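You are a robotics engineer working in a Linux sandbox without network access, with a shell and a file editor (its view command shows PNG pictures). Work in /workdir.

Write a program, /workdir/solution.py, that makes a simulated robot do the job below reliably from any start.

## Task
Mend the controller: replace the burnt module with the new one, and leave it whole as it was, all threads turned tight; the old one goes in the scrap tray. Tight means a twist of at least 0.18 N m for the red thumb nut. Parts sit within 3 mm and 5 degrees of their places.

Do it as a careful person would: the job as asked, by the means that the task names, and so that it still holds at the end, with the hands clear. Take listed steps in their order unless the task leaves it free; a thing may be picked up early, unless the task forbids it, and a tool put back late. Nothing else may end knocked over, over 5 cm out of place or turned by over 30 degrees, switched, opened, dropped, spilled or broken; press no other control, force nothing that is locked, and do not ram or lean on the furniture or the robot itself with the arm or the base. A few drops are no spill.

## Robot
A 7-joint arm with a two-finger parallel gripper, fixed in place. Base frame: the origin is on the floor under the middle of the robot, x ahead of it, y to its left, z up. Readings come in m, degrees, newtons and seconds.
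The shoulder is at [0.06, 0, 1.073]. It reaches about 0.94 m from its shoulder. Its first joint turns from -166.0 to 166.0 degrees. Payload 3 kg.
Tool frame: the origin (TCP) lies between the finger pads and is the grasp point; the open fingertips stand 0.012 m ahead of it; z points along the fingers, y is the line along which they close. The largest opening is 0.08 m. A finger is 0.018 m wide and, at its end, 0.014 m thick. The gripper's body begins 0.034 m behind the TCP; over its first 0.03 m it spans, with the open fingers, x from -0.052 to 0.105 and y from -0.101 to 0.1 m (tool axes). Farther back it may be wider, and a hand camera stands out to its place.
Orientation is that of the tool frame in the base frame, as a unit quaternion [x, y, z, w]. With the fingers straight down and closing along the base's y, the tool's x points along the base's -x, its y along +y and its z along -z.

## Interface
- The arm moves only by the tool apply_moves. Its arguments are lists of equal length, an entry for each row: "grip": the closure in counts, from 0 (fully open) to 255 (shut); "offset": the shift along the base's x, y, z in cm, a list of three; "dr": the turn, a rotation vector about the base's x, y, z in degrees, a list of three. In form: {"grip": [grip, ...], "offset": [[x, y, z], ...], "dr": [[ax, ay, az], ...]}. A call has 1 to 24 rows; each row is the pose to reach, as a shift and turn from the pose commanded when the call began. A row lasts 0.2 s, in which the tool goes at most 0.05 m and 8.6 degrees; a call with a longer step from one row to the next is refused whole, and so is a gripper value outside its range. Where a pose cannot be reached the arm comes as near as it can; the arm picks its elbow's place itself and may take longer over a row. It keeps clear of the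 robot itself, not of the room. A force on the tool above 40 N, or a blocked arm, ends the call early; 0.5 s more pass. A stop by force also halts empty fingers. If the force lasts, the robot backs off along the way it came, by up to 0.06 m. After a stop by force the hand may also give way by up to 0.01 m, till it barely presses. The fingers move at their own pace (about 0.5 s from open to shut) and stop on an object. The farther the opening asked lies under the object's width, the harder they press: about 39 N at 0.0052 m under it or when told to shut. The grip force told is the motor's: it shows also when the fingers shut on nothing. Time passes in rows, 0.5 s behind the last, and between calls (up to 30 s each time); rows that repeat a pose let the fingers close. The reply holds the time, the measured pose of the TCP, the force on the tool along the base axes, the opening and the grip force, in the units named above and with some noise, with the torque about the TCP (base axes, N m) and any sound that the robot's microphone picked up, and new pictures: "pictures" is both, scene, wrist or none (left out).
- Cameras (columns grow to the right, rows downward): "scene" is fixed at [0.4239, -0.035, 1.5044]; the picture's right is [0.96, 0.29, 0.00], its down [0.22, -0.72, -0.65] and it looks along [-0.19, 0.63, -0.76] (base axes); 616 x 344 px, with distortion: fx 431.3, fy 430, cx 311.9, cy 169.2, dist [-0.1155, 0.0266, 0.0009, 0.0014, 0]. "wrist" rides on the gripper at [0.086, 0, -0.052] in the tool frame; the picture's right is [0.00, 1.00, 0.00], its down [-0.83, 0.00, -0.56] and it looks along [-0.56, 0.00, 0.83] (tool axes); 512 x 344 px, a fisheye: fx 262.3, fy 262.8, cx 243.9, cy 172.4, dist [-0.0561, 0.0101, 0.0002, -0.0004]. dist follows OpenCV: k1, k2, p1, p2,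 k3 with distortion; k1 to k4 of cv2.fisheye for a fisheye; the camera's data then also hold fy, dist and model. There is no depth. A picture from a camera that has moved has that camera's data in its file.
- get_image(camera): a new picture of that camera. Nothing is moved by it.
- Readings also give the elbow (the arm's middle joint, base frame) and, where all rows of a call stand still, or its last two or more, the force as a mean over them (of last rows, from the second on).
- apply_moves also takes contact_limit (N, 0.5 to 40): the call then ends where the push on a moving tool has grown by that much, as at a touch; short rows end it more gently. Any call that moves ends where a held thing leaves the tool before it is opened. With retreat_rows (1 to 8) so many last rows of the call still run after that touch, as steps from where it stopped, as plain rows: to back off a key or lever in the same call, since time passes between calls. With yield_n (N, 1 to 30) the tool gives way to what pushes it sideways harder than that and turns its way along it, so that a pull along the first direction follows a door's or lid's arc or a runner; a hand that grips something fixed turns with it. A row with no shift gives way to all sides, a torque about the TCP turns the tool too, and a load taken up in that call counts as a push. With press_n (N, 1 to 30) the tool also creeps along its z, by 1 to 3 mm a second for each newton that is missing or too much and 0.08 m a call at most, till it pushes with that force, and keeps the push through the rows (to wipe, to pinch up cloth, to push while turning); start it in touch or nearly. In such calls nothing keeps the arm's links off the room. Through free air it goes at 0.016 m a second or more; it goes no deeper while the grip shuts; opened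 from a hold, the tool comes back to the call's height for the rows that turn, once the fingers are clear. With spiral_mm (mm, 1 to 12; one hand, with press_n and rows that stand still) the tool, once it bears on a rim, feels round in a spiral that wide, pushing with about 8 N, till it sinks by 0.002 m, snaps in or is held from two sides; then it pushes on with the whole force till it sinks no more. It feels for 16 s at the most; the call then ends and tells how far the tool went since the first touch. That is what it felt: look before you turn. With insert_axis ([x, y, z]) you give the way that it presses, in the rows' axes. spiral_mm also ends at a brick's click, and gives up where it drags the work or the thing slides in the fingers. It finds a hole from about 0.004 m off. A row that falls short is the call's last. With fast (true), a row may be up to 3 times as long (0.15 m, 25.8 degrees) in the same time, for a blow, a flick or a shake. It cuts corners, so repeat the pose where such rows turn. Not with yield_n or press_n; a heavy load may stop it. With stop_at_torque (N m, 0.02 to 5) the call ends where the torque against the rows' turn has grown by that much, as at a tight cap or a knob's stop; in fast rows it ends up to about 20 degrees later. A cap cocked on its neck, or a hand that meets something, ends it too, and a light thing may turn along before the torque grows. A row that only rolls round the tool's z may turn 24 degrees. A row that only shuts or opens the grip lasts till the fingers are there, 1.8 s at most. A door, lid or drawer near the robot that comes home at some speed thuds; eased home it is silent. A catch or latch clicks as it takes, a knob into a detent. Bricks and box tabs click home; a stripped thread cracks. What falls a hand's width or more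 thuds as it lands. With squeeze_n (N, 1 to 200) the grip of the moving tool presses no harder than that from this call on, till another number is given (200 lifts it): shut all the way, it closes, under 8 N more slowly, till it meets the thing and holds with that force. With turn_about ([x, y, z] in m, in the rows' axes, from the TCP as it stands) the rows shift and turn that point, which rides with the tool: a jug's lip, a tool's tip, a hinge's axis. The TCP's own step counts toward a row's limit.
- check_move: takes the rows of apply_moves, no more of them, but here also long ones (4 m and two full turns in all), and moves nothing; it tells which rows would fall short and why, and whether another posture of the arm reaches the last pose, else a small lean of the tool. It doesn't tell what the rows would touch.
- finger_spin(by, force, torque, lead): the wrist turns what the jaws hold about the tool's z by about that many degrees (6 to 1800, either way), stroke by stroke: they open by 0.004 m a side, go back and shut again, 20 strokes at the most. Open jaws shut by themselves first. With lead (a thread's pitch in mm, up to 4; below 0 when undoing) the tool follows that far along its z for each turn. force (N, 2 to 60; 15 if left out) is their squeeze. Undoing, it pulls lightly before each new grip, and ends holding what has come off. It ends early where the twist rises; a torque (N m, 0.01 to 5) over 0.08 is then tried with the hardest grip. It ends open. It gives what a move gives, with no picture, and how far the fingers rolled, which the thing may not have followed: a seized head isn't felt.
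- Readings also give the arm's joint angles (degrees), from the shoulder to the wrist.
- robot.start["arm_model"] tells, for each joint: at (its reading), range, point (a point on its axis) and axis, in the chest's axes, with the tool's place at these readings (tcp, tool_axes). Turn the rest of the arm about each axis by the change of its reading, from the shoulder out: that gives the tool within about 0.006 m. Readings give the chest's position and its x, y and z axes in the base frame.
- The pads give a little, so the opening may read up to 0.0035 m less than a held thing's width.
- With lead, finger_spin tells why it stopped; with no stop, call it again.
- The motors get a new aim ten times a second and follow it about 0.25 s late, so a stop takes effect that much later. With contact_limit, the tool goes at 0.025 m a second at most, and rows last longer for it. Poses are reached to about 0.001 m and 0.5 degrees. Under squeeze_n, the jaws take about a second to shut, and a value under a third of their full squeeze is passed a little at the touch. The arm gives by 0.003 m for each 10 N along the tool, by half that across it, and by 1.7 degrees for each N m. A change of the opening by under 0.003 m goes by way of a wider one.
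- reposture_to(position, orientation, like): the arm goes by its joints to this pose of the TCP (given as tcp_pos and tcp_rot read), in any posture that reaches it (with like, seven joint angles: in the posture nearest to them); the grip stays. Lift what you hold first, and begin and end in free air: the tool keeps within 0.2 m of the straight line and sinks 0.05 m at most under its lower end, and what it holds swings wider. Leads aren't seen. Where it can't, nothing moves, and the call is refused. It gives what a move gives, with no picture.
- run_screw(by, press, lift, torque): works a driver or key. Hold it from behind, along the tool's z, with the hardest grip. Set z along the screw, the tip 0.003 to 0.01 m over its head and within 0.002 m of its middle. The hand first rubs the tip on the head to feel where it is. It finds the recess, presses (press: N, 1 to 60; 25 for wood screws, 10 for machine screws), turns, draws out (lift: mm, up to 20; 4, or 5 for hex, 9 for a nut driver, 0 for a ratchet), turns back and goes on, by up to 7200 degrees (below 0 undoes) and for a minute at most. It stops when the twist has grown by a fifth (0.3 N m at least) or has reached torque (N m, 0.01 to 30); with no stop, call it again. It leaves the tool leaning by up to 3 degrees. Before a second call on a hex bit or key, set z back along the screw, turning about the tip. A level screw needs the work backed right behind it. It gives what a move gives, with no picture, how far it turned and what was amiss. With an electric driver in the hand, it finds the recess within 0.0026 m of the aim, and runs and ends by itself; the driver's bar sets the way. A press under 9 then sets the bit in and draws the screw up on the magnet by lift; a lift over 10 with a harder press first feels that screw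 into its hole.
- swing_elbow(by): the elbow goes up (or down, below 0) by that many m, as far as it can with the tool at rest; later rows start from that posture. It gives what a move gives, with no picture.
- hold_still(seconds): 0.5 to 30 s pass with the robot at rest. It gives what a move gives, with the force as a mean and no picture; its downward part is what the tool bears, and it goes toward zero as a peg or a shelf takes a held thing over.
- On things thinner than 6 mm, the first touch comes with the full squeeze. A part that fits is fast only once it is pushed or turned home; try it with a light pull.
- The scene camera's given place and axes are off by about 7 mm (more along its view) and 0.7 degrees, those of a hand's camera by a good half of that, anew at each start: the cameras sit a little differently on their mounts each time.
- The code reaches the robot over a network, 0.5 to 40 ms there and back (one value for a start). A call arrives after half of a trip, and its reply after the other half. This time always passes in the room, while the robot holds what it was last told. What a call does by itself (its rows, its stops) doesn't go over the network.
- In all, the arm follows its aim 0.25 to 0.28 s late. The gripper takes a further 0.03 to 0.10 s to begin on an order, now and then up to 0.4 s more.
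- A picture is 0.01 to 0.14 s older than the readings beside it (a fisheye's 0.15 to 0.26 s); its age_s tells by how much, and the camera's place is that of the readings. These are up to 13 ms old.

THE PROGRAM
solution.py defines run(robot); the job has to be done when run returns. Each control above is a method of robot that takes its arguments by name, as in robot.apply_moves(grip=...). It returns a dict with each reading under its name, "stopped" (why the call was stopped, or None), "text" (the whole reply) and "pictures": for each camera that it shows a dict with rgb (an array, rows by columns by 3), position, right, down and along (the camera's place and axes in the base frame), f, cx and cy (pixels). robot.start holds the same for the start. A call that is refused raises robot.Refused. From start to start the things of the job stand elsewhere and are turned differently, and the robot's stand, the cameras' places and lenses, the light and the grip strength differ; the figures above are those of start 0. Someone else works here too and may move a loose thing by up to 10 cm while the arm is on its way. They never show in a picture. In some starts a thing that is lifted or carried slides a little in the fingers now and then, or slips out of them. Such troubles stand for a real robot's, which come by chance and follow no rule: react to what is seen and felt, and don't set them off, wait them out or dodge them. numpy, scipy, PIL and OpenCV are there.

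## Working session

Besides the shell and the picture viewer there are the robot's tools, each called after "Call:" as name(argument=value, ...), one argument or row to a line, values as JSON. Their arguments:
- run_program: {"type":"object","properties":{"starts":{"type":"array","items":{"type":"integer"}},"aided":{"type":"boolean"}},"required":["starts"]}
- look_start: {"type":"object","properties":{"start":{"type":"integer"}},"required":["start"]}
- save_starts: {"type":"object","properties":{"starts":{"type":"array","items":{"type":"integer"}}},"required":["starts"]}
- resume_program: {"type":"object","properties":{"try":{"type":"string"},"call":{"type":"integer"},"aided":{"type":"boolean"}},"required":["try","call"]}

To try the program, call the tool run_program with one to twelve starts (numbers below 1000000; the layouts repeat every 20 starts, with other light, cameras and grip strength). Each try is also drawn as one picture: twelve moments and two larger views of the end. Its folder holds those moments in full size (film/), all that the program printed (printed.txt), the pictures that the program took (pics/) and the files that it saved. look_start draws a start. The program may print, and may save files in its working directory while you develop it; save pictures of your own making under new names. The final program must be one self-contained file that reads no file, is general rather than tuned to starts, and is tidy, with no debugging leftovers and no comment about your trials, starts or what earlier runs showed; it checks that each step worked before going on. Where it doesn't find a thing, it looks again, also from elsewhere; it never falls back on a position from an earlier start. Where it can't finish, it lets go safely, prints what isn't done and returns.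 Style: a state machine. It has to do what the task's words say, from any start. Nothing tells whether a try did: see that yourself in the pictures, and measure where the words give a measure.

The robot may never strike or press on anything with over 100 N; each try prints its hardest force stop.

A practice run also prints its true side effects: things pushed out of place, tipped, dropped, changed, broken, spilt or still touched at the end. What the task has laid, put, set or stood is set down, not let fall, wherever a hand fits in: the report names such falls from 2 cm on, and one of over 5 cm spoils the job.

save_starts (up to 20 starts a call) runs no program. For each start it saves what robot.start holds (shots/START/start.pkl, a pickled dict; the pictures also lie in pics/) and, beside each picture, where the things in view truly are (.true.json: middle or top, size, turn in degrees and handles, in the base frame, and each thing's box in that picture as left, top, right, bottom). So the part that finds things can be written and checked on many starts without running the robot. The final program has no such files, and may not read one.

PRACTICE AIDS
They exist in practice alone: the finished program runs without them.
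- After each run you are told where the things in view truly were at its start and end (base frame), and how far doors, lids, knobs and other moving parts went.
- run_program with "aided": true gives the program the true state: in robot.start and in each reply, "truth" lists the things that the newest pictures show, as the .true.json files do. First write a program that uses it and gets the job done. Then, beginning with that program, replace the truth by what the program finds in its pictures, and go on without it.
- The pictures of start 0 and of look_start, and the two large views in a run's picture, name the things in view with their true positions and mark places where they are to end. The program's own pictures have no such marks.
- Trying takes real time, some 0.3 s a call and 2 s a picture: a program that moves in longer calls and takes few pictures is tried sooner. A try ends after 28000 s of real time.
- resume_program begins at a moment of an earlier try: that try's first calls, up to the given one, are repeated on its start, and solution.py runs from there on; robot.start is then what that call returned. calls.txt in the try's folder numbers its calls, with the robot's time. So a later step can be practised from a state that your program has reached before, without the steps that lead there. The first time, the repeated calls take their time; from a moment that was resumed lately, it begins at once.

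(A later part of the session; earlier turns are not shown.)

Call:
run_program(
  starts=[0,1,2,3,4,6,7,8,9,12,16,17],
  aided=true,
)

```text
start 0: the program ran to its end; ended at 25 s after 17 calls; force stops 0; side effects: none; picture: runs/005_start0/film.png
truly, at the start (base frame, m): power module middle [0.392, 0.562, 0.799], turned -45.0 degrees; new module middle [0.276, 0.613, 0.754], turned 85.0 degrees; power module middle [0.463, 0.491, 0.799], turned -45.0 degrees; clamp bar middle [0.428, 0.527, 0.81], turned -45.0 degrees; red thumb nut middle [0.359, 0.596, 0.822], turned -45.0 degrees; red thumb nut middle [0.497, 0.457, 0.822], turned -45.0 degrees; burnt module middle [0.428, 0.527, 0.799], turned -45.0 degrees; scrap tray top [0.41, 0.353, 0.744], turned -65.0 degrees; pink foam pad middle [0.219, 0.559, 0.746], turned -42.0 degrees; orange lead middle [0.092, 0.715, 0.743]; black lead middle [0.02, 0.781, 0.743]
truly, at the end (base frame, m): power module middle [0.392, 0.562, 0.799], turned -45.0 degrees; new module middle [0.276, 0.613, 0.754], turned 85.0 degrees; power module middle [0.463, 0.491, 0.799], turned -45.0 degrees; clamp bar middle [0.428, 0.527, 0.81], turned -45.0 degrees; red thumb nut middle [0.359, 0.596, 0.822], turned -45.0 degrees; red thumb nut middle [0.497, 0.457, 0.822], turned -45.0 degrees; burnt module middle [0.428, 0.527, 0.799], turned -45.0 degrees; scrap tray top [0.41, 0.353, 0.744], turned -65.0 degrees; pink foam pad middle [0.219, 0.559, 0.746], turned -42.0 degrees; orange plug middle [0.184, 0.772, 0.746], turned -45.0 degrees; orange lead middle [0.092, 0.715, 0.743]; orange plug middle [0.15, 0.806, 0.746], turned -45.0 degrees; heater controller block middle [0.428, 0.527, 0.782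], turned -45.0 degrees; black plug middle [0.112, 0.839, 0.746], turned -45.0 degrees; black lead middle [0.02, 0.781, 0.743]; leaflet middle [0.502, 0.71, 0.873], turned -43.0 degrees
go t=3.0 [0.3782, 0.4786, 1.0206] err [-0.   1.4 -1.6] yaw 45.0 [-4.4  4.4] F [0.1, -0.4, -0.7] T [0.0, 0.0, -0.01] gap 0.0799 0.1 q3,7 24.2 14.0 mean force: [0.63, 0.02, 0.06]
go t=5.8 [0.3876, 0.5414, 0.9391] err [-0.2 -0.2  0.2] yaw -20.0 [-0.1  0. ] F [0.3, 0.0, 0.4] T [0.03, 0.02, 0.02] gap 0.0799 0.1 q3,7 15.3 84.0 mean force: [0.0, -0.22, 0.01]
go t=8.6 [0.4342, 0.5343, 0.9271] err [-0.8  0.3  1.2] yaw 44.7 [-13.3  13.7] F [-0.2, 0.2, -0.2] T [0.01, 0.01, 0.02] gap 0.0799 0.0 q3,7 24.1 16.6 mean force: [-0.06, -0.08, 0.05]
go t=11.8 [0.456, 0.4944, 0.94] err [0.5 0.2 1.1] yaw 130.1 [-0.  -0.1] F [0.9, -0.5, 0.2] T [0.03, 0.03, 0.0] gap 0.0799 0.1 q3,7 39.2 -64.4 mean force: [0.29, -0.28, 0.05]
go t=15.0 [0.4013, 0.4998, 0.8923] err [ 0.1 -0.4  1.4] yaw 44.8 [  9.8 -10. ] F [0.0, 0.4, -0.2] T [0.02, 0.02, 0.02] gap 0.0799 0.1 q3,7 19.3 28.4 mean force: [0.32, -0.11, -0.07]
go t=16.0 [0.4014, 0.501, 0.9305] err [ 0.2  0.8 -0.4] yaw 44.8 [ 9.9 -9.8] F [-0.8, -1.4, 0.1] T [0.0, -0.02, -0.02] gap 0.0799 0.1 q3,7 22.1 25.0 
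go t=17.9 [0.2629, 0.6033, 0.8797] err [0.1 3.5 0.8] yaw 45.1 [-4.3  4.1] F [0.3, 0.5, -0.3] T [0.02, 0.02, -0.01] gap 0.0799 0.0 q3,7 26.2 35.2 mean force: [-0.16, 0.1, -0.12]
go t=20.8 [0.3016, 0.5573, 0.8843] err [-0.5  0.2 -1.3] yaw 115.1 [7.4 3.6] F [0.9, 0.0, 0.4] T [-0.02, 0.0, 0.01] gap 0.0799 0.1 q3,7 41.6 -35.7 mean force: [-0.16, 0.28, 0.32]
go t=25.2 [0.2154, 0.6287, 0.8859] err [-1.  -0.3  0.3] yaw -15.2 [-2.1 -7.7] F [-0.2, 0.3, -0.3] T [-0.01, -0.02, 0.02] gap 0.0799 0.0 q3,7 10.5 105.0 mean force: [-0.43, 0.15, -0.2]
   TRUE new module [0.276, 0.613, 0.754] 85.0 0
   TRUE scrap tray None -65.0 None
   TRUE pink foam pad [0.219, 0.559, 0.746] -42.0 0

start 1: the program ran to its end; ended at 26 s after 17 calls; force stops 0; side effects: none; picture: runs/005_start1/film.png
truly, at the start (base frame, m): power module middle [0.357, 0.668, 0.799], turned -45.0 degrees; new module middle [0.173, 0.744, 0.754], turned -79.0 degrees; power module middle [0.428, 0.598, 0.799], turned -45.0 degrees; clamp bar middle [0.392, 0.633, 0.81], turned -45.0 degrees; red thumb nut middle [0.323, 0.702, 0.822], turned -45.0 degrees; red thumb nut middle [0.462, 0.564, 0.822], turned -45.0 degrees; burnt module middle [0.392, 0.633, 0.799], turned -45.0 degrees; scrap tray top [0.334, 0.501, 0.744], turned 120.0 degrees
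truly, at the end (base frame, m): power module middle [0.357, 0.668, 0.799], turned -45.0 degrees; new module middle [0.173, 0.744, 0.754], turned -79.0 degrees; power module middle [0.428, 0.598, 0.799], turned -45.0 degrees; clamp bar middle [0.392, 0.633, 0.81], turned -45.0 degrees; red thumb nut middle [0.323, 0.702, 0.822], turned -45.0 degrees; red thumb nut middle [0.462, 0.564, 0.822], turned -45.0 degrees; burnt module middle [0.392, 0.633, 0.799], turned -45.0 degrees; scrap tray top [0.334, 0.501, 0.744], turned 120.0 degrees; orange lead middle [0.057, 0.821, 0.743]; pink foam pad middle [0.184, 0.665, 0.746], turned -42.0 degrees; orange plug middle [0.148, 0.878, 0.746], turned -45.0 degrees; orange plug middle [0.115, 0.912, 0.746], turned -45.0 degrees; black lead middle [-0.015, 0.887, 0.743]; black plug middle [0.076, 0.945, 0.746], turned -45.0 degrees; black plug middle [0.042, 0.979, 0.746], turned -45.0 degrees; heater controller block middle [0.392, 0.633, 0.782], turned -45.0 degrees
go t=3.4 [0.3415, 0.5826, 1.0212] err [-0.7 -0.6 -1. ] yaw 44.9 [-4.3  4.2] F [0.3, 0.1, 0.7] T [-0.01, 0.0, -0.02] gap 0.0802 0.0 q3,7 -11.3 15.2 mean force: [0.71, -0.04, 0.38]
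go t=6.1 [0.3512, 0.648, 0.9384] err [-0.6  0.4 -0.5] yaw -20.0 [-0.2  0. ] F [0.4, 0.1, 0.3] T [-0.01, -0.01, 0.01] gap 0.0802 0.1 q3,7 -20.2 78.0 mean force: [-0.05, -0.33, -0.02]
go t=8.9 [0.399, 0.6392, 0.9259] err [-0.  -0.8 -0. ] yaw 45.1 [-13.6  13.4] F [-0.1, -0.2, 0.5] T [-0.01, 0.02, 0.01] gap 0.0802 0.0 q3,7 -5.2 13.6 mean force: [-0.15, -0.14, 0.63]
go t=12.1 [0.4193, 0.6001, 0.9389] err [-0.2 -0.1  0. ] yaw 130.1 [0.2 0.1] F [-0.4, -0.2, -0.3] T [-0.01, 0.01, -0.02] gap 0.0802 0.0 q3,7 5.3 -69.1 mean force: [0.17, 0.1, 0.01]
go t=15.2 [0.3643, 0.6054, 0.8914] err [-0.9 -0.8  0.5] yaw 45.0 [ 9.9 -9.8] F [0.5, 0.5, 0.1] T [-0.05, -0.02, 0.01] gap 0.0802 0.1 q3,7 -12.5 18.0 mean force: [-0.16, -0.06, -0.01]
go t=16.2 [0.3641, 0.6045, 0.9316] err [-1.1 -1.7  0.7] yaw 45.0 [ 9.9 -9.8] F [0.6, 0.3, -0.1] T [-0.02, -0.02, 0.0] gap 0.0802 0.1 q3,7 -13.0 18.5 
go t=18.6 [0.1587, 0.7311, 0.8799] err [-1.1  0.3  1. ] yaw 45.0 [-4.2  4.1] F [0.8, 0.5, -0.1] T [0.03, -0.01, 0.03] gap 0.0802 0.1 q3,7 -4.7 33.0 mean force: [-0.32, 0.09, 0.26]
go t=21.3 [0.1996, 0.6874, 0.8861] err [ 0.5 -0.7  0.5] yaw 115.1 [7.4 3.5] F [-0.8, -0.3, -0.1] T [0.04, 0.02, 0.02] gap 0.0802 0.0 q3,7 8.2 -38.3 mean force: [-0.17, -0.08, -0.12]
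go t=25.7 [0.1143, 0.76, 0.8858] err [0.9 0.  0.2] yaw -14.7 [-2.1 -7.9] F [0.2, 0.7, -0.7] T [0.0, 0.02, 0.02] gap 0.0802 0.1 q3,7 -20.1 98.5 mean force: [-0.16, 0.0, 0.24]
   TRUE new module [0.173, 0.744, 0.754] -79.0 0
   TRUE scrap tray None 120.0 None
   TRUE pink foam pad [0.184, 0.665, 0.746] -42.0 0

start 2: the program ran to its end; ended at 25 s after 17 calls; force stops 0; side effects: none; picture: runs/005_start2/film.png
truly, at the start (base frame, m): power module middle [0.428, 0.598, 0.799], turned -45.0 degrees; new module middle [0.308, 0.678, 0.754], turned 158.0 degrees; power module middle [0.499, 0.527, 0.799], turned -45.0 degrees; clamp bar middle [0.463, 0.562, 0.81], turned -45.0 degrees; red thumb nut middle [0.394, 0.631, 0.822], turned -45.0 degrees; red thumb nut middle [0.532, 0.493, 0.822], turned -45.0 degrees; burnt module middle [0.463, 0.562, 0.799], turned -45.0 degrees; scrap tray top [0.477, 0.352, 0.744], turned -68.0 degrees; scrap tray middle [0.477, 0.352, 0.752], turned -68.0 degrees; heater controller block middle [0.463, 0.562, 0.782], turned -45.0 degrees
truly, at the end (base frame, m): power module middle [0.428, 0.598, 0.799], turned -45.0 degrees; new module middle [0.308, 0.678, 0.754], turned 158.0 degrees; power module middle [0.499, 0.527, 0.799], turned -45.0 degrees; clamp bar middle [0.463, 0.562, 0.81], turned -45.0 degrees; red thumb nut middle [0.394, 0.631, 0.822], turned -45.0 degrees; red thumb nut middle [0.532, 0.493, 0.822], turned -45.0 degrees; burnt module middle [0.463, 0.562, 0.799], turned -45.0 degrees; scrap tray top [0.477, 0.352, 0.744], turned -68.0 degrees; pink foam pad middle [0.255, 0.594, 0.746], turned -42.0 degrees; orange plug middle [0.219, 0.808, 0.746], turned -45.0 degrees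; orange lead middle [0.128, 0.75, 0.743]; orange plug middle [0.185, 0.841, 0.746], turned -45.0 degrees; black plug middle [0.147, 0.874, 0.746], turned -45.0 degrees; black lead middle [0.056, 0.817, 0.743]; heater controller block middle [0.463, 0.562, 0.782], turned -45.0 degrees; leaflet middle [0.606, 0.732, 0.873], turned -35.0 degrees
go t=2.6 [0.4128, 0.5125, 1.0213] err [-0.4  0.3 -0.9] yaw 44.9 [-4.3  4.3] F [-0.4, -0.3, -0.8] T [0.01, 0.0, -0.01] gap 0.0799 0.1 q3,7 16.9 13.5 mean force: [0.32, 0.64, -0.29]
go t=5.4 [0.4233, 0.5762, 0.939] err [ 0.5 -0.4  0.1] yaw -20.0 [0.1 0.1] F [0.1, -0.1, 0.1] T [-0.03, 0.03, 0.01] gap 0.0799 0.0 q3,7 7.1 80.3 mean force: [0.33, -0.08, -0.38]
go t=8.2 [0.4707, 0.5689, 0.9251] err [ 0.7 -0.1 -0.8] yaw 45.0 [-13.3  13.6] F [0.7, -0.3, 0.0] T [0.01, -0.01, 0.02] gap 0.0799 0.0 q3,7 16.9 13.2 mean force: [0.25, -0.57, 0.34]
go t=11.3 [0.4906, 0.5293, 0.9385] err [ 0.1  0.1 -0.4] yaw 130.1 [ 0.2 -0.1] F [-0.6, -0.5, -0.4] T [-0.02, 0.01, 0.04] gap 0.0799 0.1 q3,7 31.9 -66.8 mean force: [-0.18, -0.21, 0.11]
go t=14.5 [0.4367, 0.5354, 0.8913] err [0.5 0.2 0.4] yaw 45.3 [10.  -9.6] F [0.4, -0.3, 0.6] T [0.01, -0.02, 0.0] gap 0.0799 0.0 q3,7 13.6 22.7 mean force: [-0.26, 0.17, 0.25]
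go t=15.7 [0.436, 0.5355, 0.9311] err [-0.2  0.3  0.2] yaw 45.3 [10.  -9.6] F [0.0, 0.1, 0.6] T [-0.03, -0.03, -0.06] gap 0.0799 0.1 q3,7 15.4 20.8 
go t=17.6 [0.2947, 0.664, 0.8786] err [-0.1 -0.8 -0.3] yaw 44.9 [-4.2  4.2] F [-0.1, 1.0, 0.0] T [-0.01, -0.01, 0.03] gap 0.0799 0.1 q3,7 19.0 31.6 mean force: [-0.19, 0.62, 0.04]
go t=20.4 [0.3337, 0.6222, 0.8859] err [-0.4  0.1  0.3] yaw 115.2 [7.5 3.4] F [-0.5, -0.1, 0.3] T [-0.01, -0.02, -0.02] gap 0.0799 0.2 q3,7 34.0 -38.1 mean force: [-0.09, -0.02, 0.38]
go t=24.8 [0.2482, 0.6942, 0.885] err [-0.2  0.2 -0.6] yaw -15.0 [-2.2 -7.6] F [0.1, -0.2, 0.2] T [-0.01, -0.04, -0.01] gap 0.0799 0.0 q3,7 3.2 98.4 mean force: [-0.05, -0.08, 0.12]
   TRUE new module [0.308, 0.678, 0.754] 158.0 0
   TRUE scrap tray None -68.0 None
   TRUE pink foam pad [0.255, 0.594, 0.746] -42.0 0

start 3: the program ran to its end; ended at 25 s after 17 calls; force stops 0; side effects: none; picture: runs/005_start3/film.png
truly, at the start (base frame, m): power module middle [0.392, 0.491, 0.799], turned -45.0 degrees; new module middle [0.178, 0.545, 0.76], turned 13.0 degrees; power module middle [0.463, 0.421, 0.799], turned -45.0 degrees; clamp bar middle [0.428, 0.456, 0.81], turned -45.0 degrees; red thumb nut middle [0.359, 0.525, 0.822], turned -45.0 degrees; red thumb nut middle [0.497, 0.387, 0.822], turned -45.0 degrees; burnt module middle [0.428, 0.456, 0.799], turned -45.0 degrees; scrap tray top [0.552, 0.291, 0.744], turned 122.0 degrees; pink foam pad middle [0.213, 0.496, 0.746], turned -74.0 degrees; heater controller block middle [0.428, 0.456, 0.782], turned -45.0 degrees; orange lead middle [0.092, 0.644, 0.743]; orange plug middle [0.184, 0.701, 0.746], turned -45.0 degrees
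truly, at the end (base frame, m): power module middle [0.392, 0.491, 0.799], turned -45.0 degrees; new module middle [0.178, 0.545, 0.76], turned 13.0 degrees; power module middle [0.463, 0.421, 0.799], turned -45.0 degrees; clamp bar middle [0.428, 0.456, 0.81], turned -45.0 degrees; red thumb nut middle [0.359, 0.525, 0.822], turned -45.0 degrees; red thumb nut middle [0.497, 0.387, 0.822], turned -45.0 degrees; burnt module middle [0.428, 0.456, 0.799], turned -45.0 degrees; scrap tray top [0.552, 0.291, 0.744], turned 122.0 degrees; orange lead middle [0.092, 0.644, 0.743]; pink foam pad middle [0.213, 0.496, 0.746], turned -74.0 degrees; orange plug middle [0.184, 0.701, 0.746], turned -45.0 degrees; orange plug middle [0.15, 0.735, 0.746], turned -45.0 degrees; black lead middle [0.02, 0.71, 0.743]; black plug middle [0.112, 0.768, 0.746], turned -45.0 degrees; black plug middle [0.078, 0.802, 0.746], turned -45.0 degrees; yellow plug middle [0.046, 0.839, 0.746], turned -45.0 degrees
go t=2.4 [0.3783, 0.4071, 1.0219] err [ 0.1  0.9 -0.3] yaw 45.1 [-4.2  4.4] F [0.3, 0.2, 0.2] T [0.01, 0.01, 0.0] gap 0.0803 0.1 q3,7 -16.9 5.9 mean force: [0.73, 0.16, -0.11]
go t=5.1 [0.3873, 0.4706, 0.939] err [-0.5 -0.   0.1] yaw -20.0 [0.  0.1] F [0.0, -0.2, -1.3] T [0.0, 0.0, 0.03] gap 0.0803 0.1 q3,7 -21.4 69.9 mean force: [-0.21, -0.08, -0.18]
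go t=7.9 [0.434, 0.4629, 0.9251] err [-1.  -0.1 -0.8] yaw 45.1 [-13.3  13.4] F [-0.1, -0.8, -0.3] T [-0.01, 0.0, 0.0] gap 0.0803 0.1 q3,7 -10.7 1.2 mean force: [-0.13, 0.49, 0.09]
go t=11.0 [0.4553, 0.4234, 0.9388] err [-0.2  0.2 -0.1] yaw 129.8 [ 0.3 -0.1] F [0.6, -0.7, 0.1] T [0.07, 0.03, -0.01] gap 0.0803 0.1 q3,7 -1.4 -83.3 mean force: [-0.21, 0.18, 0.23]
go t=14.2 [0.4009, 0.4287, 0.8908] err [-0.3 -0.5 -0.1] yaw 45.3 [ 10.1 -10. ] F [0.6, 0.6, 0.4] T [-0.02, 0.01, -0.02] gap 0.0803 0.1 q3,7 -13.2 3.7 mean force: [-0.07, -0.15, 0.4]
go t=15.2 [0.4005, 0.4292, 0.9305] err [-0.7  0.  -0.4] yaw 44.8 [ 10.1 -10. ] F [-0.3, -0.1, -0.3] T [0.03, 0.02, 0.0] gap 0.0803 0.0 q3,7 -14.8 7.0 
go t=17.5 [0.1636, 0.5313, 0.8838] err [-1.2 -0.5 -1.1] yaw 44.9 [-4.4  4.4] F [0.6, -0.4, 0.0] T [0.0, 0.0, -0.02] gap 0.0803 0.0 q3,7 -3.6 28.6 mean force: [-0.82, -0.22, 0.34]
go t=20.3 [0.2037, 0.4892, 0.8919] err [-0.4  0.1  0.3] yaw 115.0 [7.1 3.4] F [-0.9, 0.6, -0.4] T [-0.01, -0.02, 0.01] gap 0.0803 0.2 q3,7 6.9 -50.4 mean force: [0.2, -0.34, 0.13]
go t=24.6 [0.1181, 0.5609, 0.8911] err [-0.3 -0.1 -0.5] yaw -15.0 [-1.9 -7.6] F [0.8, -0.5, 0.7] T [0.01, 0.03, -0.05] gap 0.0803 0.1 q3,7 -12.5 105.6 mean force: [-0.21, -0.25, 0.16]
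   TRUE new module [0.178, 0.545, 0.76] 13.0 18
   TRUE scrap tray None 122.0 None
   TRUE pink foam pad [0.213, 0.496, 0.746] -74.0 0

start 4: the program ran to its end; ended at 25 s after 17 calls; force stops 0; side effects: none; picture: runs/005_start4/film.png
truly, at the start (base frame, m): power module middle [0.43, 0.625, 0.799], turned 0.0 degrees; new module middle [0.341, 0.514, 0.766], turned -176.0 degrees; power module middle [0.53, 0.625, 0.799], turned 0.0 degrees; clamp bar middle [0.48, 0.625, 0.81], turned 0.0 degrees; red thumb nut middle [0.382, 0.625, 0.822], turned 0.0 degrees; red thumb nut middle [0.578, 0.625, 0.822], turned 0.0 degrees; burnt module middle [0.48, 0.625, 0.799], turned 0.0 degrees; scrap tray top [0.543, 0.484, 0.744], turned -115.0 degrees; orange lead middle [0.11, 0.521, 0.743]; black lead middle [0.012, 0.517, 0.743]; orange plug middle [0.134, 0.626, 0.746], turned 0.0 degrees; orange plug middle [0.086, 0.626, 0.746], turned 0.0 degrees; black plug middle [0.036, 0.622, 0.746], turned 0.0 degrees; black plug middle [-0.012, 0.622, 0.746], turned 0.0 degrees; pink foam pad middle [0.31, 0.528, 0.746], turned 5.0 degrees; yellow plug middle [-0.061, 0.626, 0.746], turned 0.0 degrees
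truly, at the end (base frame, m): power module middle [0.43, 0.625, 0.799], turned 0.0 degrees; new module middle [0.341, 0.514, 0.766], turned -176.0 degrees; power module middle [0.53, 0.625, 0.799], turned 0.0 degrees; clamp bar middle [0.48, 0.625, 0.81], turned 0.0 degrees; red thumb nut middle [0.382, 0.625, 0.822], turned 0.0 degrees; red thumb nut middle [0.578, 0.625, 0.822], turned 0.0 degrees; burnt module middle [0.48, 0.625, 0.799], turned 0.0 degrees; scrap tray top [0.543, 0.484, 0.744], turned -115.0 degrees; pink foam pad middle [0.31, 0.528, 0.746], turned 5.0 degrees; orange lead middle [0.11, 0.521, 0.743]; orange plug middle [0.134, 0.626, 0.746], turned 0.0 degrees; heater controller block middle [0.48, 0.625, 0.782], turned 0.0 degrees; orange plug middle [0.086, 0.626, 0.746], turned 0.0 degrees; scrap tray middle [0.543, 0.484, 0.752], turned -115.0 degrees; black lead middle [0.012, 0.517, 0.743]; leaflet middle [0.458, 0.858, 0.873], turned -7.0 degrees
go t=3.4 [0.4805, 0.5543, 1.0217] err [ 0.5 -0.3 -0.5] yaw 90.2 [-6.1  0.1] F [-1.3, -1.0, -0.2] T [-0.02, 0.02, 0.01] gap 0.0799 0.0 q3,7 -5.0 -36.8 mean force: [0.57, -0.33, 0.23]
go t=6.1 [0.4413, 0.607, 0.9394] err [0.1 0.1 0.5] yaw 25.2 [-0.1 -0.2] F [0.0, 0.1, 0.3] T [0.01, -0.01, -0.02] gap 0.0799 0.0 q3,7 -13.0 27.8 mean force: [-0.06, 0.28, -0.34]
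go t=8.3 [0.4734, 0.6292, 0.9274] err [-6.6 -5.7  1.5] yaw 79.0 [-15.8   0.1] F [0.9, 0.0, 0.0] T [0.0, 0.01, 0.01] gap 0.0799 0.1 q3,7 -6.0 -21.2 out of reach, approached as far as the arm can: row 8 (row 8: the arm is stretched; short by 0.004 m and 4.0 degrees)
go t=11.5 [0.5161, 0.6152, 0.9417] err [-6.5 -6.1  2.8] yaw 164.2 [0.2 3.2] F [0.0, 0.0, 0.1] T [-0.02, 0.02, 0.02] gap 0.0799 0.2 q3,7 10.3 -108.9 mean force: [-0.16, -0.09, -0.08]
go t=14.6 [0.4729, 0.5819, 0.8932] err [-7.1 -5.2  2.3] yaw 79.3 [16.9  0.1] F [-0.4, -0.9, 0.0] T [0.02, 0.02, -0.05] gap 0.0799 0.1 q3,7 1.5 -39.2 mean force: [-0.07, -0.1, -0.1]
go t=15.6 [0.4737, 0.5823, 0.9332] err [-6.3 -4.8  2.3] yaw 79.3 [16.9  0.1] F [0.4, -1.0, -0.6] T [0.01, -0.06, -0.02] gap 0.0799 0.0 q3,7 1.2 -37.7 
go t=17.5 [0.332, 0.4915, 0.8951] err [-9.  -3.9  4.2] yaw 78.9 [-2.8 -0.2] F [-0.1, 0.0, -0.8] T [0.04, 0.0, -0.01] gap 0.0799 0.1 q3,7 -5.6 -17.6 mean force: [-0.42, -0.64, -0.06]
go t=20.3 [0.3918, 0.487, 0.8994] err [-7.2 -5.9  1.8] yaw 149.2 [ 3.9 10.6] F [-0.2, -0.2, -0.8] T [0.04, 0.01, 0.01] gap 0.0799 0.1 q3,7 6.7 -104.1 mean force: [-0.12, -0.25, 0.07]
go t=24.6 [0.2804, 0.4775, 0.8995] err [-7.2 -5.6  1.9] yaw 19.4 [ 5.6 -9.7] F [-0.3, -0.2, 0.2] T [0.0, 0.02, 0.04] gap 0.0799 0.0 q3,7 -17.8 55.5 mean force: [-0.08, -0.31, -0.24]
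   TRUE new module [0.341, 0.514, 0.766] -176.0 0
   TRUE scrap tray None -115.0 None
   TRUE pink foam pad [0.31, 0.528, 0.746] 5.0 0
   TRUE scrap tray [0.543, 0.484, 0.752] -115.0 0

start 6: the program ran to its end; ended at 24 s after 17 calls; force stops 0; side effects: none; picture: runs/005_start6/film.png
truly, at the start (base frame, m): power module middle [0.428, 0.527, 0.799], turned -45.0 degrees; new module middle [0.23, 0.594, 0.754], turned -75.0 degrees; power module middle [0.499, 0.456, 0.799], turned -45.0 degrees; clamp bar middle [0.463, 0.491, 0.81], turned -45.0 degrees; red thumb nut middle [0.394, 0.561, 0.822], turned -45.0 degrees; red thumb nut middle [0.532, 0.422, 0.822], turned -45.0 degrees; burnt module middle [0.463, 0.491, 0.799], turned -45.0 degrees; scrap tray top [0.374, 0.388, 0.744], turned -106.0 degrees; scrap tray middle [0.374, 0.388, 0.752], turned -106.0 degrees; heater controller block middle [0.463, 0.491, 0.782], turned -45.0 degrees; pink foam pad middle [0.222, 0.526, 0.746], turned -33.0 degrees; leaflet middle [0.607, 0.707, 0.873], turned -50.0 degrees; orange plug middle [0.219, 0.737, 0.746], turned -45.0 degrees; orange lead middle [0.128, 0.679, 0.743]
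truly, at the end (base frame, m): power module middle [0.428, 0.527, 0.799], turned -45.0 degrees; new module middle [0.23, 0.594, 0.754], turned -75.0 degrees; power module middle [0.499, 0.456, 0.799], turned -45.0 degrees; clamp bar middle [0.463, 0.491, 0.81], turned -45.0 degrees; red thumb nut middle [0.394, 0.561, 0.822], turned -45.0 degrees; red thumb nut middle [0.532, 0.422, 0.822], turned -45.0 degrees; burnt module middle [0.463, 0.491, 0.799], turned -45.0 degrees; orange lead middle [0.128, 0.679, 0.743]; pink foam pad middle [0.222, 0.526, 0.746], turned -33.0 degrees; orange plug middle [0.219, 0.737, 0.746], turned -45.0 degrees; orange plug middle [0.185, 0.771, 0.746], turned -45.0 degrees; black lead middle [0.056, 0.746, 0.743]; black plug middle [0.147, 0.803, 0.746], turned -45.0 degrees; black plug middle [0.113, 0.837, 0.746], turned -45.0 degrees; yellow plug middle [0.081, 0.875, 0.746], turned -45.0 degrees; scrap tray middle [0.374, 0.388, 0.752], turned -106.0 degrees
go t=2.1 [0.4129, 0.4414, 1.0224] err [-0.3  0.2  0.2] yaw 45.1 [-4.3  4.4] F [-0.7, 0.7, 0.1] T [0.02, 0.03, -0.04] gap 0.0799 0.0 q3,7 1.2 5.8 mean force: [0.23, -0.22, 0.23]
go t=4.9 [0.4226, 0.5062, 0.9387] err [-0.2  0.6 -0.2] yaw -20.0 [-0.2  0. ] F [0.0, -0.3, -0.4] T [0.0, -0.01, -0.03] gap 0.0799 0.1 q3,7 -3.2 73.5 mean force: [0.26, 0.3, -0.2]
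go t=7.6 [0.4702, 0.498, 0.9263] err [ 0.2 -0.   0.4] yaw 45.1 [-13.3  13.5] F [0.7, 0.2, -0.2] T [-0.01, 0.0, 0.01] gap 0.0799 0.1 q3,7 4.9 6.0 mean force: [-0.03, -0.2, -0.05]
go t=10.8 [0.4905, 0.458, 0.9392] err [-0.  -0.2  0.3] yaw 129.9 [0.  0.1] F [-1.0, 0.4, -0.3] T [0.02, 0.01, 0.01] gap 0.0799 0.0 q3,7 18.6 -77.1 mean force: [0.1, -0.06, -0.33]
go t=13.9 [0.4358, 0.4639, 0.8911] err [-0.4 -0.3  0.2] yaw 45.2 [10.1 -9.9] F [0.4, -0.1, -0.2] T [0.01, 0.0, -0.03] gap 0.0799 0.1 q3,7 3.9 11.7 mean force: [-0.34, 0.07, 0.02]
go t=15.0 [0.4357, 0.4643, 0.9316] err [-0.5  0.1  0.7] yaw 45.2 [10.1 -9.9] F [1.1, -0.8, -0.3] T [0.0, -0.03, 0.05] gap 0.0799 0.2 q3,7 5.0 10.5 
go t=17.3 [0.2158, 0.5796, 0.8794] err [-1.  -1.2  0.5] yaw 44.9 [-4.3  4.3] F [0.1, 0.3, -0.1] T [0.04, -0.03, -0.04] gap 0.0799 0.1 q3,7 11.3 31.1 mean force: [-0.72, 0.26, -0.33]
go t=20.1 [0.2558, 0.5383, 0.8856] err [-0.3  0.2  0. ] yaw 115.1 [7.3 3.1] F [0.9, 0.2, 0.1] T [-0.01, -0.01, -0.04] gap 0.0799 0.0 q3,7 25.7 -43.4 mean force: [0.03, -0.16, 0.11]
go t=24.4 [0.1702, 0.6097, 0.8857] err [-0.2 -0.3  0.1] yaw -15.1 [-2.1 -7.7] F [-0.1, 0.1, 0.0] T [0.0, 0.0, 0.02] gap 0.0799 0.0 q3,7 -3.4 103.3 mean force: [-0.09, -0.02, -0.11]
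   TRUE new module [0.23, 0.594, 0.754] -75.0 0
   TRUE scrap tray None -106.0 None
   TRUE pink foam pad [0.222, 0.526, 0.746] -33.0 0

start 7: the program ran to its end; ended at 26 s after 17 calls; force stops 0; side effects: none; picture: runs/005_start7/film.png
truly, at the start (base frame, m): power module middle [0.392, 0.562, 0.799], turned -45.0 degrees; new module middle [0.275, 0.637, 0.766], turned -123.0 degrees; power module middle [0.463, 0.491, 0.799], turned -45.0 degrees; clamp bar middle [0.428, 0.527, 0.81], turned -45.0 degrees; red thumb nut middle [0.359, 0.596, 0.822], turned -45.0 degrees; red thumb nut middle [0.497, 0.457, 0.822], turned -45.0 degrees; burnt module middle [0.428, 0.527, 0.799], turned -45.0 degrees; scrap tray top [0.352, 0.418, 0.744], turned 17.0 degrees
truly, at the end (base frame, m): power module middle [0.392, 0.562, 0.799], turned -45.0 degrees; new module middle [0.275, 0.637, 0.766], turned -123.0 degrees; power module middle [0.463, 0.491, 0.799], turned -45.0 degrees; clamp bar middle [0.428, 0.527, 0.81], turned -45.0 degrees; red thumb nut middle [0.359, 0.596, 0.822], turned -45.0 degrees; red thumb nut middle [0.497, 0.457, 0.822], turned -45.0 degrees; burnt module middle [0.428, 0.527, 0.799], turned -45.0 degrees; scrap tray top [0.352, 0.418, 0.744], turned 17.0 degrees; pink foam pad middle [0.242, 0.645, 0.746], turned -49.0 degrees; orange plug middle [0.184, 0.772, 0.746], turned -45.0 degrees; orange lead middle [0.092, 0.715, 0.743]; orange plug middle [0.15, 0.806, 0.746], turned -45.0 degrees; black plug middle [0.112, 0.839, 0.746], turned -45.0 degrees; heater controller block middle [0.428, 0.527, 0.782], turned -45.0 degrees; black lead middle [0.02, 0.781, 0.743]; scrap tray middle [0.352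, 0.418, 0.752], turned 17.0 degrees
go t=3.2 [0.377, 0.4769, 1.023] err [-1.2 -0.3  0.8] yaw 45.0 [-4.3  4.4] F [-1.3, 0.1, -0.5] T [0.0, 0.03, 0.02] gap 0.08 0.0 q3,7 10.6 11.8 mean force: [0.68, 0.21, -0.29]
go t=6.0 [0.3871, 0.5409, 0.9375] err [-0.7 -0.7 -1.4] yaw -20.1 [0.  0.2] F [0.3, -0.5, 1.1] T [0.0, 0.0, -0.01] gap 0.08 0.2 q3,7 1.3 79.2 mean force: [0.21, -0.01, -0.2]
go t=8.7 [0.4346, 0.5334, 0.9256] err [-0.4 -0.6 -0.3] yaw 45.2 [-13.6  13.5] F [0.6, 0.7, 1.0] T [0.04, -0.01, -0.01] gap 0.08 0.0 q3,7 11.5 11.8 mean force: [-0.04, -0.37, 0.12]
go t=11.9 [0.4553, 0.4937, 0.9395] err [-0.2 -0.5  0.6] yaw 129.8 [-0.   0.3] F [-1.1, 0.6, -0.1] T [0.02, -0.02, 0.01] gap 0.08 0.0 q3,7 25.5 -69.9 mean force: [-0.26, 0.12, 0.34]
go t=15.1 [0.4008, 0.5004, 0.8914] err [-0.4  0.2  0.5] yaw 45.0 [ 9.7 -9.8] F [0.0, -0.7, 0.0] T [0.0, 0.0, -0.01] gap 0.08 0.0 q3,7 8.2 21.8 mean force: [-0.2, 0.02, -0.18]
go t=16.1 [0.4003, 0.4992, 0.9314] err [-0.9 -1.   0.5] yaw 45.0 [ 9.8 -9.9] F [-0.8, 1.2, 0.7] T [-0.02, 0.02, 0.0] gap 0.08 0.1 q3,7 9.9 19.7 
go t=18.2 [0.26, 0.6264, 0.8915] err [-1.8  2.6  0.6] yaw 45.2 [-4.3  4.6] F [-0.3, 0.0, 0.7] T [0.0, 0.02, -0.01] gap 0.08 0.1 q3,7 16.1 31.0 mean force: [-0.28, 0.28, 0.13]
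go t=21.0 [0.3006, 0.5812, 0.898] err [-0.5  0.1  0.4] yaw 114.7 [7.4 3.2] F [-0.5, -0.4, -0.2] T [-0.01, -0.03, -0.02] gap 0.08 0.0 q3,7 29.3 -41.5 mean force: [0.04, 0.02, 0.12]
go t=25.5 [0.2158, 0.6522, 0.8975] err [ 0.4 -0.8 -0.1] yaw -15.0 [-1.9 -7.7] F [0.3, -0.6, 0.2] T [0.01, 0.02, -0.02] gap 0.08 0.0 q3,7 0.5 100.2 mean force: [-0.02, -0.4, -0.05]
   TRUE new module [0.275, 0.637, 0.766] -123.0 0
   TRUE scrap tray None 17.0 None
   TRUE pink foam pad [0.242, 0.645, 0.746] -49.0 0
   TRUE scrap tray [0.352, 0.418, 0.752] 17.0 0

start 8: the program ran to its end; ended at 25 s after 17 calls; force stops 0; side effects: none; picture: runs/005_start8/film.png
truly, at the start (base frame, m): power module middle [0.23, 0.725, 0.799], turned 0.0 degrees; new module middle [0.182, 0.529, 0.754], turned -155.0 degrees; power module middle [0.33, 0.725, 0.799], turned 0.0 degrees; clamp bar middle [0.28, 0.725, 0.81], turned 0.0 degrees; red thumb nut middle [0.182, 0.725, 0.822], turned 0.0 degrees; red thumb nut middle [0.378, 0.725, 0.822], turned 0.0 degrees; burnt module middle [0.28, 0.725, 0.799], turned 0.0 degrees; scrap tray top [0.332, 0.593, 0.744], turned -82.0 degrees; scrap tray middle [0.332, 0.593, 0.752], turned -82.0 degrees; pink foam pad middle [0.11, 0.6, 0.746], turned 3.0 degrees; heater controller block middle [0.28, 0.725, 0.782], turned 0.0 degrees
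truly, at the end (base frame, m): power module middle [0.23, 0.725, 0.799], turned 0.0 degrees; new module middle [0.182, 0.529, 0.754], turned -155.0 degrees; power module middle [0.33, 0.725, 0.799], turned 0.0 degrees; clamp bar middle [0.28, 0.725, 0.81], turned 0.0 degrees; red thumb nut middle [0.182, 0.725, 0.822], turned 0.0 degrees; red thumb nut middle [0.378, 0.725, 0.822], turned 0.0 degrees; burnt module middle [0.28, 0.725, 0.799], turned 0.0 degrees; scrap tray top [0.332, 0.593, 0.744], turned -82.0 degrees; pink foam pad middle [0.11, 0.6, 0.746], turned 3.0 degrees; scrap tray middle [0.332, 0.593, 0.752], turned -82.0 degrees; orange lead middle [-0.09, 0.621, 0.743]; heater controller block middle [0.28, 0.725, 0.782], turned 0.0 degrees; orange plug middle [-0.066, 0.726, 0.746], turned 0.0 degrees
go t=3.4 [0.2791, 0.6544, 1.0219] err [-0.9 -0.2 -0.3] yaw 89.8 [-6.   0.2] F [0.3, 0.1, 0.3] T [-0.01, 0.01, -0.03] gap 0.0799 0.1 q3,7 9.9 -14.6 mean force: [0.22, 0.5, 0.37]
go t=6.2 [0.2412, 0.7072, 0.9389] err [-0.   0.3  0. ] yaw 24.8 [0.1 0.1] F [0.0, 0.4, -0.7] T [-0.02, -0.03, 0.01] gap 0.0799 0.0 q3,7 -0.5 50.5 mean force: [-0.23, 0.51, -0.06]
go t=8.3 [0.2691, 0.7251, 0.9288] err [-10.9  -9.8   2.9] yaw 72.0 [-13.4  -0.1] F [-0.6, 0.3, 0.0] T [-0.04, -0.02, 0.0] gap 0.0799 0.0 q3,7 4.9 4.0 out of reach, approached as far as the arm can: row 7 (row 7: the arm is stretched; short by 0.004 m and 4.0 degrees)
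go t=11.6 [0.312, 0.7117, 0.9423] err [-10.6  -9.6   3.4] yaw 157.0 [0.4 5.6] F [0.0, -0.1, 0.6] T [-0.03, 0.02, 0.03] gap 0.0799 0.1 q3,7 22.8 -81.8 mean force: [-0.32, -0.14, -0.1]
go t=14.7 [0.2701, 0.6773, 0.8947] err [-9.9 -9.8  3.8] yaw 72.0 [19.7 -0.1] F [-0.2, 0.6, 0.1] T [0.02, 0.0, 0.04] gap 0.0799 0.0 q3,7 10.2 -3.2 mean force: [-0.17, 0.28, 0.22]
go t=15.7 [0.2701, 0.6775, 0.9336] err [-9.9 -9.6  2.7] yaw 72.0 [19.7 -0.1] F [-0.1, 0.4, 0.6] T [0.01, -0.01, -0.03] gap 0.0799 0.0 q3,7 10.7 -2.9 
go t=17.9 [0.1705, 0.5001, 0.8832] err [-11.5 -10.3   4.3] yaw 71.8 [-0.4 -0.2] F [0.0, 0.3, -0.2] T [0.05, 0.01, -0.02] gap 0.0799 0.0 q3,7 7.9 8.1 mean force: [-0.03, -0.43, 0.02]
go t=20.6 [0.2299, 0.4973, 0.889] err [-10.1 -10.6   3.4] yaw 141.9 [ 4.9 12.8] F [0.4, -0.1, 0.1] T [0.01, -0.01, 0.0] gap 0.0799 0.0 q3,7 21.6 -85.7 mean force: [-0.09, 0.02, -0.23]
go t=25.1 [0.1185, 0.4888, 0.8893] err [-10.1  -9.3   3.7] yaw 12.1 [  6.9 -11.9] F [-0.8, 0.7, 0.4] T [0.01, 0.01, -0.02] gap 0.0799 0.1 q3,7 1.2 96.1 mean force: [-0.09, -0.25, -0.01]
   TRUE new module [0.182, 0.529, 0.754] -155.0 0
   TRUE scrap tray None -82.0 None
   TRUE pink foam pad [0.11, 0.6, 0.746] 3.0 0
   TRUE scrap tray [0.332, 0.593, 0.752] -82.0 0

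start 9: the program ran to its end; ended at 25 s after 17 calls; force stops 0; side effects: none; picture: runs/005_start9/film.png
truly, at the start (base frame, m): power module middle [0.675, 0.42, 0.799], turned -90.0 degrees; new module middle [0.617, 0.57, 0.754], turned -148.0 degrees; power module middle [0.675, 0.32, 0.799], turned -90.0 degrees; clamp bar middle [0.675, 0.37, 0.81], turned -90.0 degrees; red thumb nut middle [0.675, 0.468, 0.822], turned -90.0 degrees; red thumb nut middle [0.675, 0.272, 0.822], turned -90.0 degrees; burnt module middle [0.675, 0.37, 0.799], turned -90.0 degrees; scrap tray top [0.531, 0.24, 0.744], turned -80.0 degrees
truly, at the end (base frame, m): power module middle [0.675, 0.42, 0.799], turned -90.0 degrees; new module middle [0.617, 0.57, 0.754], turned -148.0 degrees; clamp bar middle [0.675, 0.37, 0.81], turned -90.0 degrees; red thumb nut middle [0.675, 0.468, 0.822], turned -90.0 degrees; red thumb nut middle [0.675, 0.272, 0.822], turned -90.0 degrees; scrap tray top [0.531, 0.24, 0.744], turned -80.0 degrees; pink foam pad middle [0.55, 0.54, 0.746], turned -87.0 degrees; orange lead middle [0.57, 0.74, 0.743]; orange plug middle [0.676, 0.716, 0.746], turned -90.0 degrees; orange plug middle [0.676, 0.764, 0.746], turned -90.0 degrees; black plug middle [0.672, 0.814, 0.746], turned -90.0 degrees; black lead middle [0.566, 0.838, 0.743]; heater controller block middle [0.675, 0.37, 0.782], turned -90.0 degrees; black plug middle [0.672, 0.862, 0.746], turned -90.0 degrees; leaflet middle [0.854, 0.398, 0.873], turned -88.0 degrees; scrap tray middle [0.531, 0.24, 0.752], turned -80.0 degrees
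go t=3.4 [0.6055, 0.3722, 1.0223] err [0.9 2.2 0.1] yaw 0.2 [-0.  6.] F [0.2, 0.1, 0.1] T [0.0, 0.03, 0.03] gap 0.0799 0.1 q3,7 -21.7 26.1 mean force: [0.5, -0.26, -0.08]
go t=6.1 [0.6587, 0.4087, 0.9388] err [ 1.8 -0.1 -0.1] yaw -64.9 [0.  0.3] F [0.7, -0.6, 0.1] T [0.03, -0.02, 0.0] gap 0.0799 0.2 q3,7 -30.2 87.4 mean force: [0.08, 0.51, 0.1]
go t=8.9 [0.6854, 0.369, 0.9267] err [ 0.5 -1.   0.8] yaw 0.1 [ 0.2 19.2] F [0.4, 0.3, 0.3] T [0.04, -0.03, -0.01] gap 0.0799 0.1 q3,7 -13.3 22.9 mean force: [-0.11, -0.03, 0.08]
go t=12.1 [0.6709, 0.3276, 0.9398] err [-0.4  0.2  0.9] yaw 85.1 [-0.1  0.1] F [0.8, 0.3, 0.2] T [0.0, 0.0, 0.03] gap 0.0799 0.0 q3,7 -5.9 -59.0 mean force: [-0.1, -0.32, 0.16]
go t=15.2 [0.6357, 0.3689, 0.8905] err [-1.4 -1.1 -0.4] yaw 0.0 [  0.  -13.8] F [0.0, -0.3, 0.4] T [0.0, -0.01, 0.0] gap 0.0799 0.1 q3,7 -24.5 29.3 mean force: [0.08, -0.21, 0.23]
go t=16.2 [0.6356, 0.3692, 0.9295] err [-1.5 -0.8 -1.4] yaw 0.1 [  0.  -13.8] F [0.2, 0.2, -0.6] T [0.03, 0.03, -0.01] gap 0.0799 0.1 q3,7 -25.8 30.0 
go t=18.4 [0.5983, 0.5701, 0.8788] err [-0.1  0.1 -0.1] yaw -0.1 [0.  5.8] F [0.2, -0.2, -0.5] T [0.03, 0.01, 0.02] gap 0.0799 0.0 q3,7 -13.8 40.7 mean force: [-0.24, 0.79, 0.2]
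go t=21.2 [0.595, 0.5124, 0.8861] err [-0.9  0.4  0.5] yaw 70.1 [ 7.5 -2.9] F [1.1, -0.1, 0.3] T [-0.02, 0.0, 0.01] gap 0.0799 0.1 q3,7 -4.5 -32.4 mean force: [-0.14, 0.02, -0.28]
go t=24.8 [0.5859, 0.6066, 0.8858] err [ -0.2 -16.8   0.2] yaw -40.9 [-4.7 -4. ] F [-0.3, -0.2, 0.0] T [-0.01, -0.01, 0.02] gap 0.0799 0.1 q3,7 -22.9 88.1 out of reach, approached as far as the arm can: row 15 (row 15: the arm is stretched; short by 0.005 m and 4.0 degrees)
   TRUE new module [0.617, 0.57, 0.754] -148.0 0
   TRUE scrap tray None -80.0 None
   TRUE pink foam pad [0.55, 0.54, 0.746] -87.0 0

start 12: the program ran to its end; ended at 26 s after 17 calls; force stops 0; side effects: none; picture: runs/005_start12/film.png
truly, at the start (base frame, m): power module middle [0.675, 0.35, 0.799], turned -45.0 degrees; new module middle [0.603, 0.466, 0.754], turned 178.0 degrees; power module middle [0.746, 0.279, 0.799], turned -45.0 degrees; clamp bar middle [0.711, 0.315, 0.81], turned -45.0 degrees; red thumb nut middle [0.641, 0.384, 0.822], turned -45.0 degrees; red thumb nut middle [0.78, 0.245, 0.822], turned -45.0 degrees; burnt module middle [0.711, 0.315, 0.799], turned -45.0 degrees; scrap tray top [0.578, 0.238, 0.744], turned -68.0 degrees
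truly, at the end (base frame, m): power module middle [0.675, 0.35, 0.799], turned -45.0 degrees; new module middle [0.603, 0.466, 0.754], turned 178.0 degrees; power module middle [0.746, 0.279, 0.799], turned -45.0 degrees; clamp bar middle [0.711, 0.315, 0.81], turned -45.0 degrees; red thumb nut middle [0.641, 0.384, 0.822], turned -45.0 degrees; red thumb nut middle [0.78, 0.245, 0.822], turned -45.0 degrees; burnt module middle [0.711, 0.315, 0.799], turned -45.0 degrees; scrap tray top [0.578, 0.238, 0.744], turned -68.0 degrees; orange plug middle [0.467, 0.56, 0.746], turned -45.0 degrees; pink foam pad middle [0.502, 0.346, 0.746], turned -42.0 degrees; orange plug middle [0.433, 0.594, 0.746], turned -45.0 degrees; orange lead middle [0.375, 0.503, 0.743]; leaflet middle [0.789, 0.483, 0.873], turned -44.0 degrees; black plug middle [0.395, 0.626, 0.746], turned -45.0 degrees; heater controller block middle [0.711, 0.315, 0.782], turned -45.0 degrees; scrap tray middle [0.578, 0.238, 0.752], turned -68.0 degrees
go t=3.4 [0.661, 0.2654, 1.0224] err [-0.2  0.2  0.2] yaw 45.2 [-4.5  4.2] F [-0.2, 0.4, 0.5] T [-0.02, -0.03, 0.0] gap 0.08 0.1 q3,7 20.4 -14.3 mean force: [0.22, 0.58, -0.03]
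go t=6.2 [0.6705, 0.328, 0.9399] err [-0.3 -1.6  1. ] yaw -19.8 [-0.1  0.1] F [0.1, -0.8, 0.0] T [0.0, 0.02, 0.01] gap 0.08 0.1 q3,7 10.4 52.0 mean force: [0.27, 0.16, -0.02]
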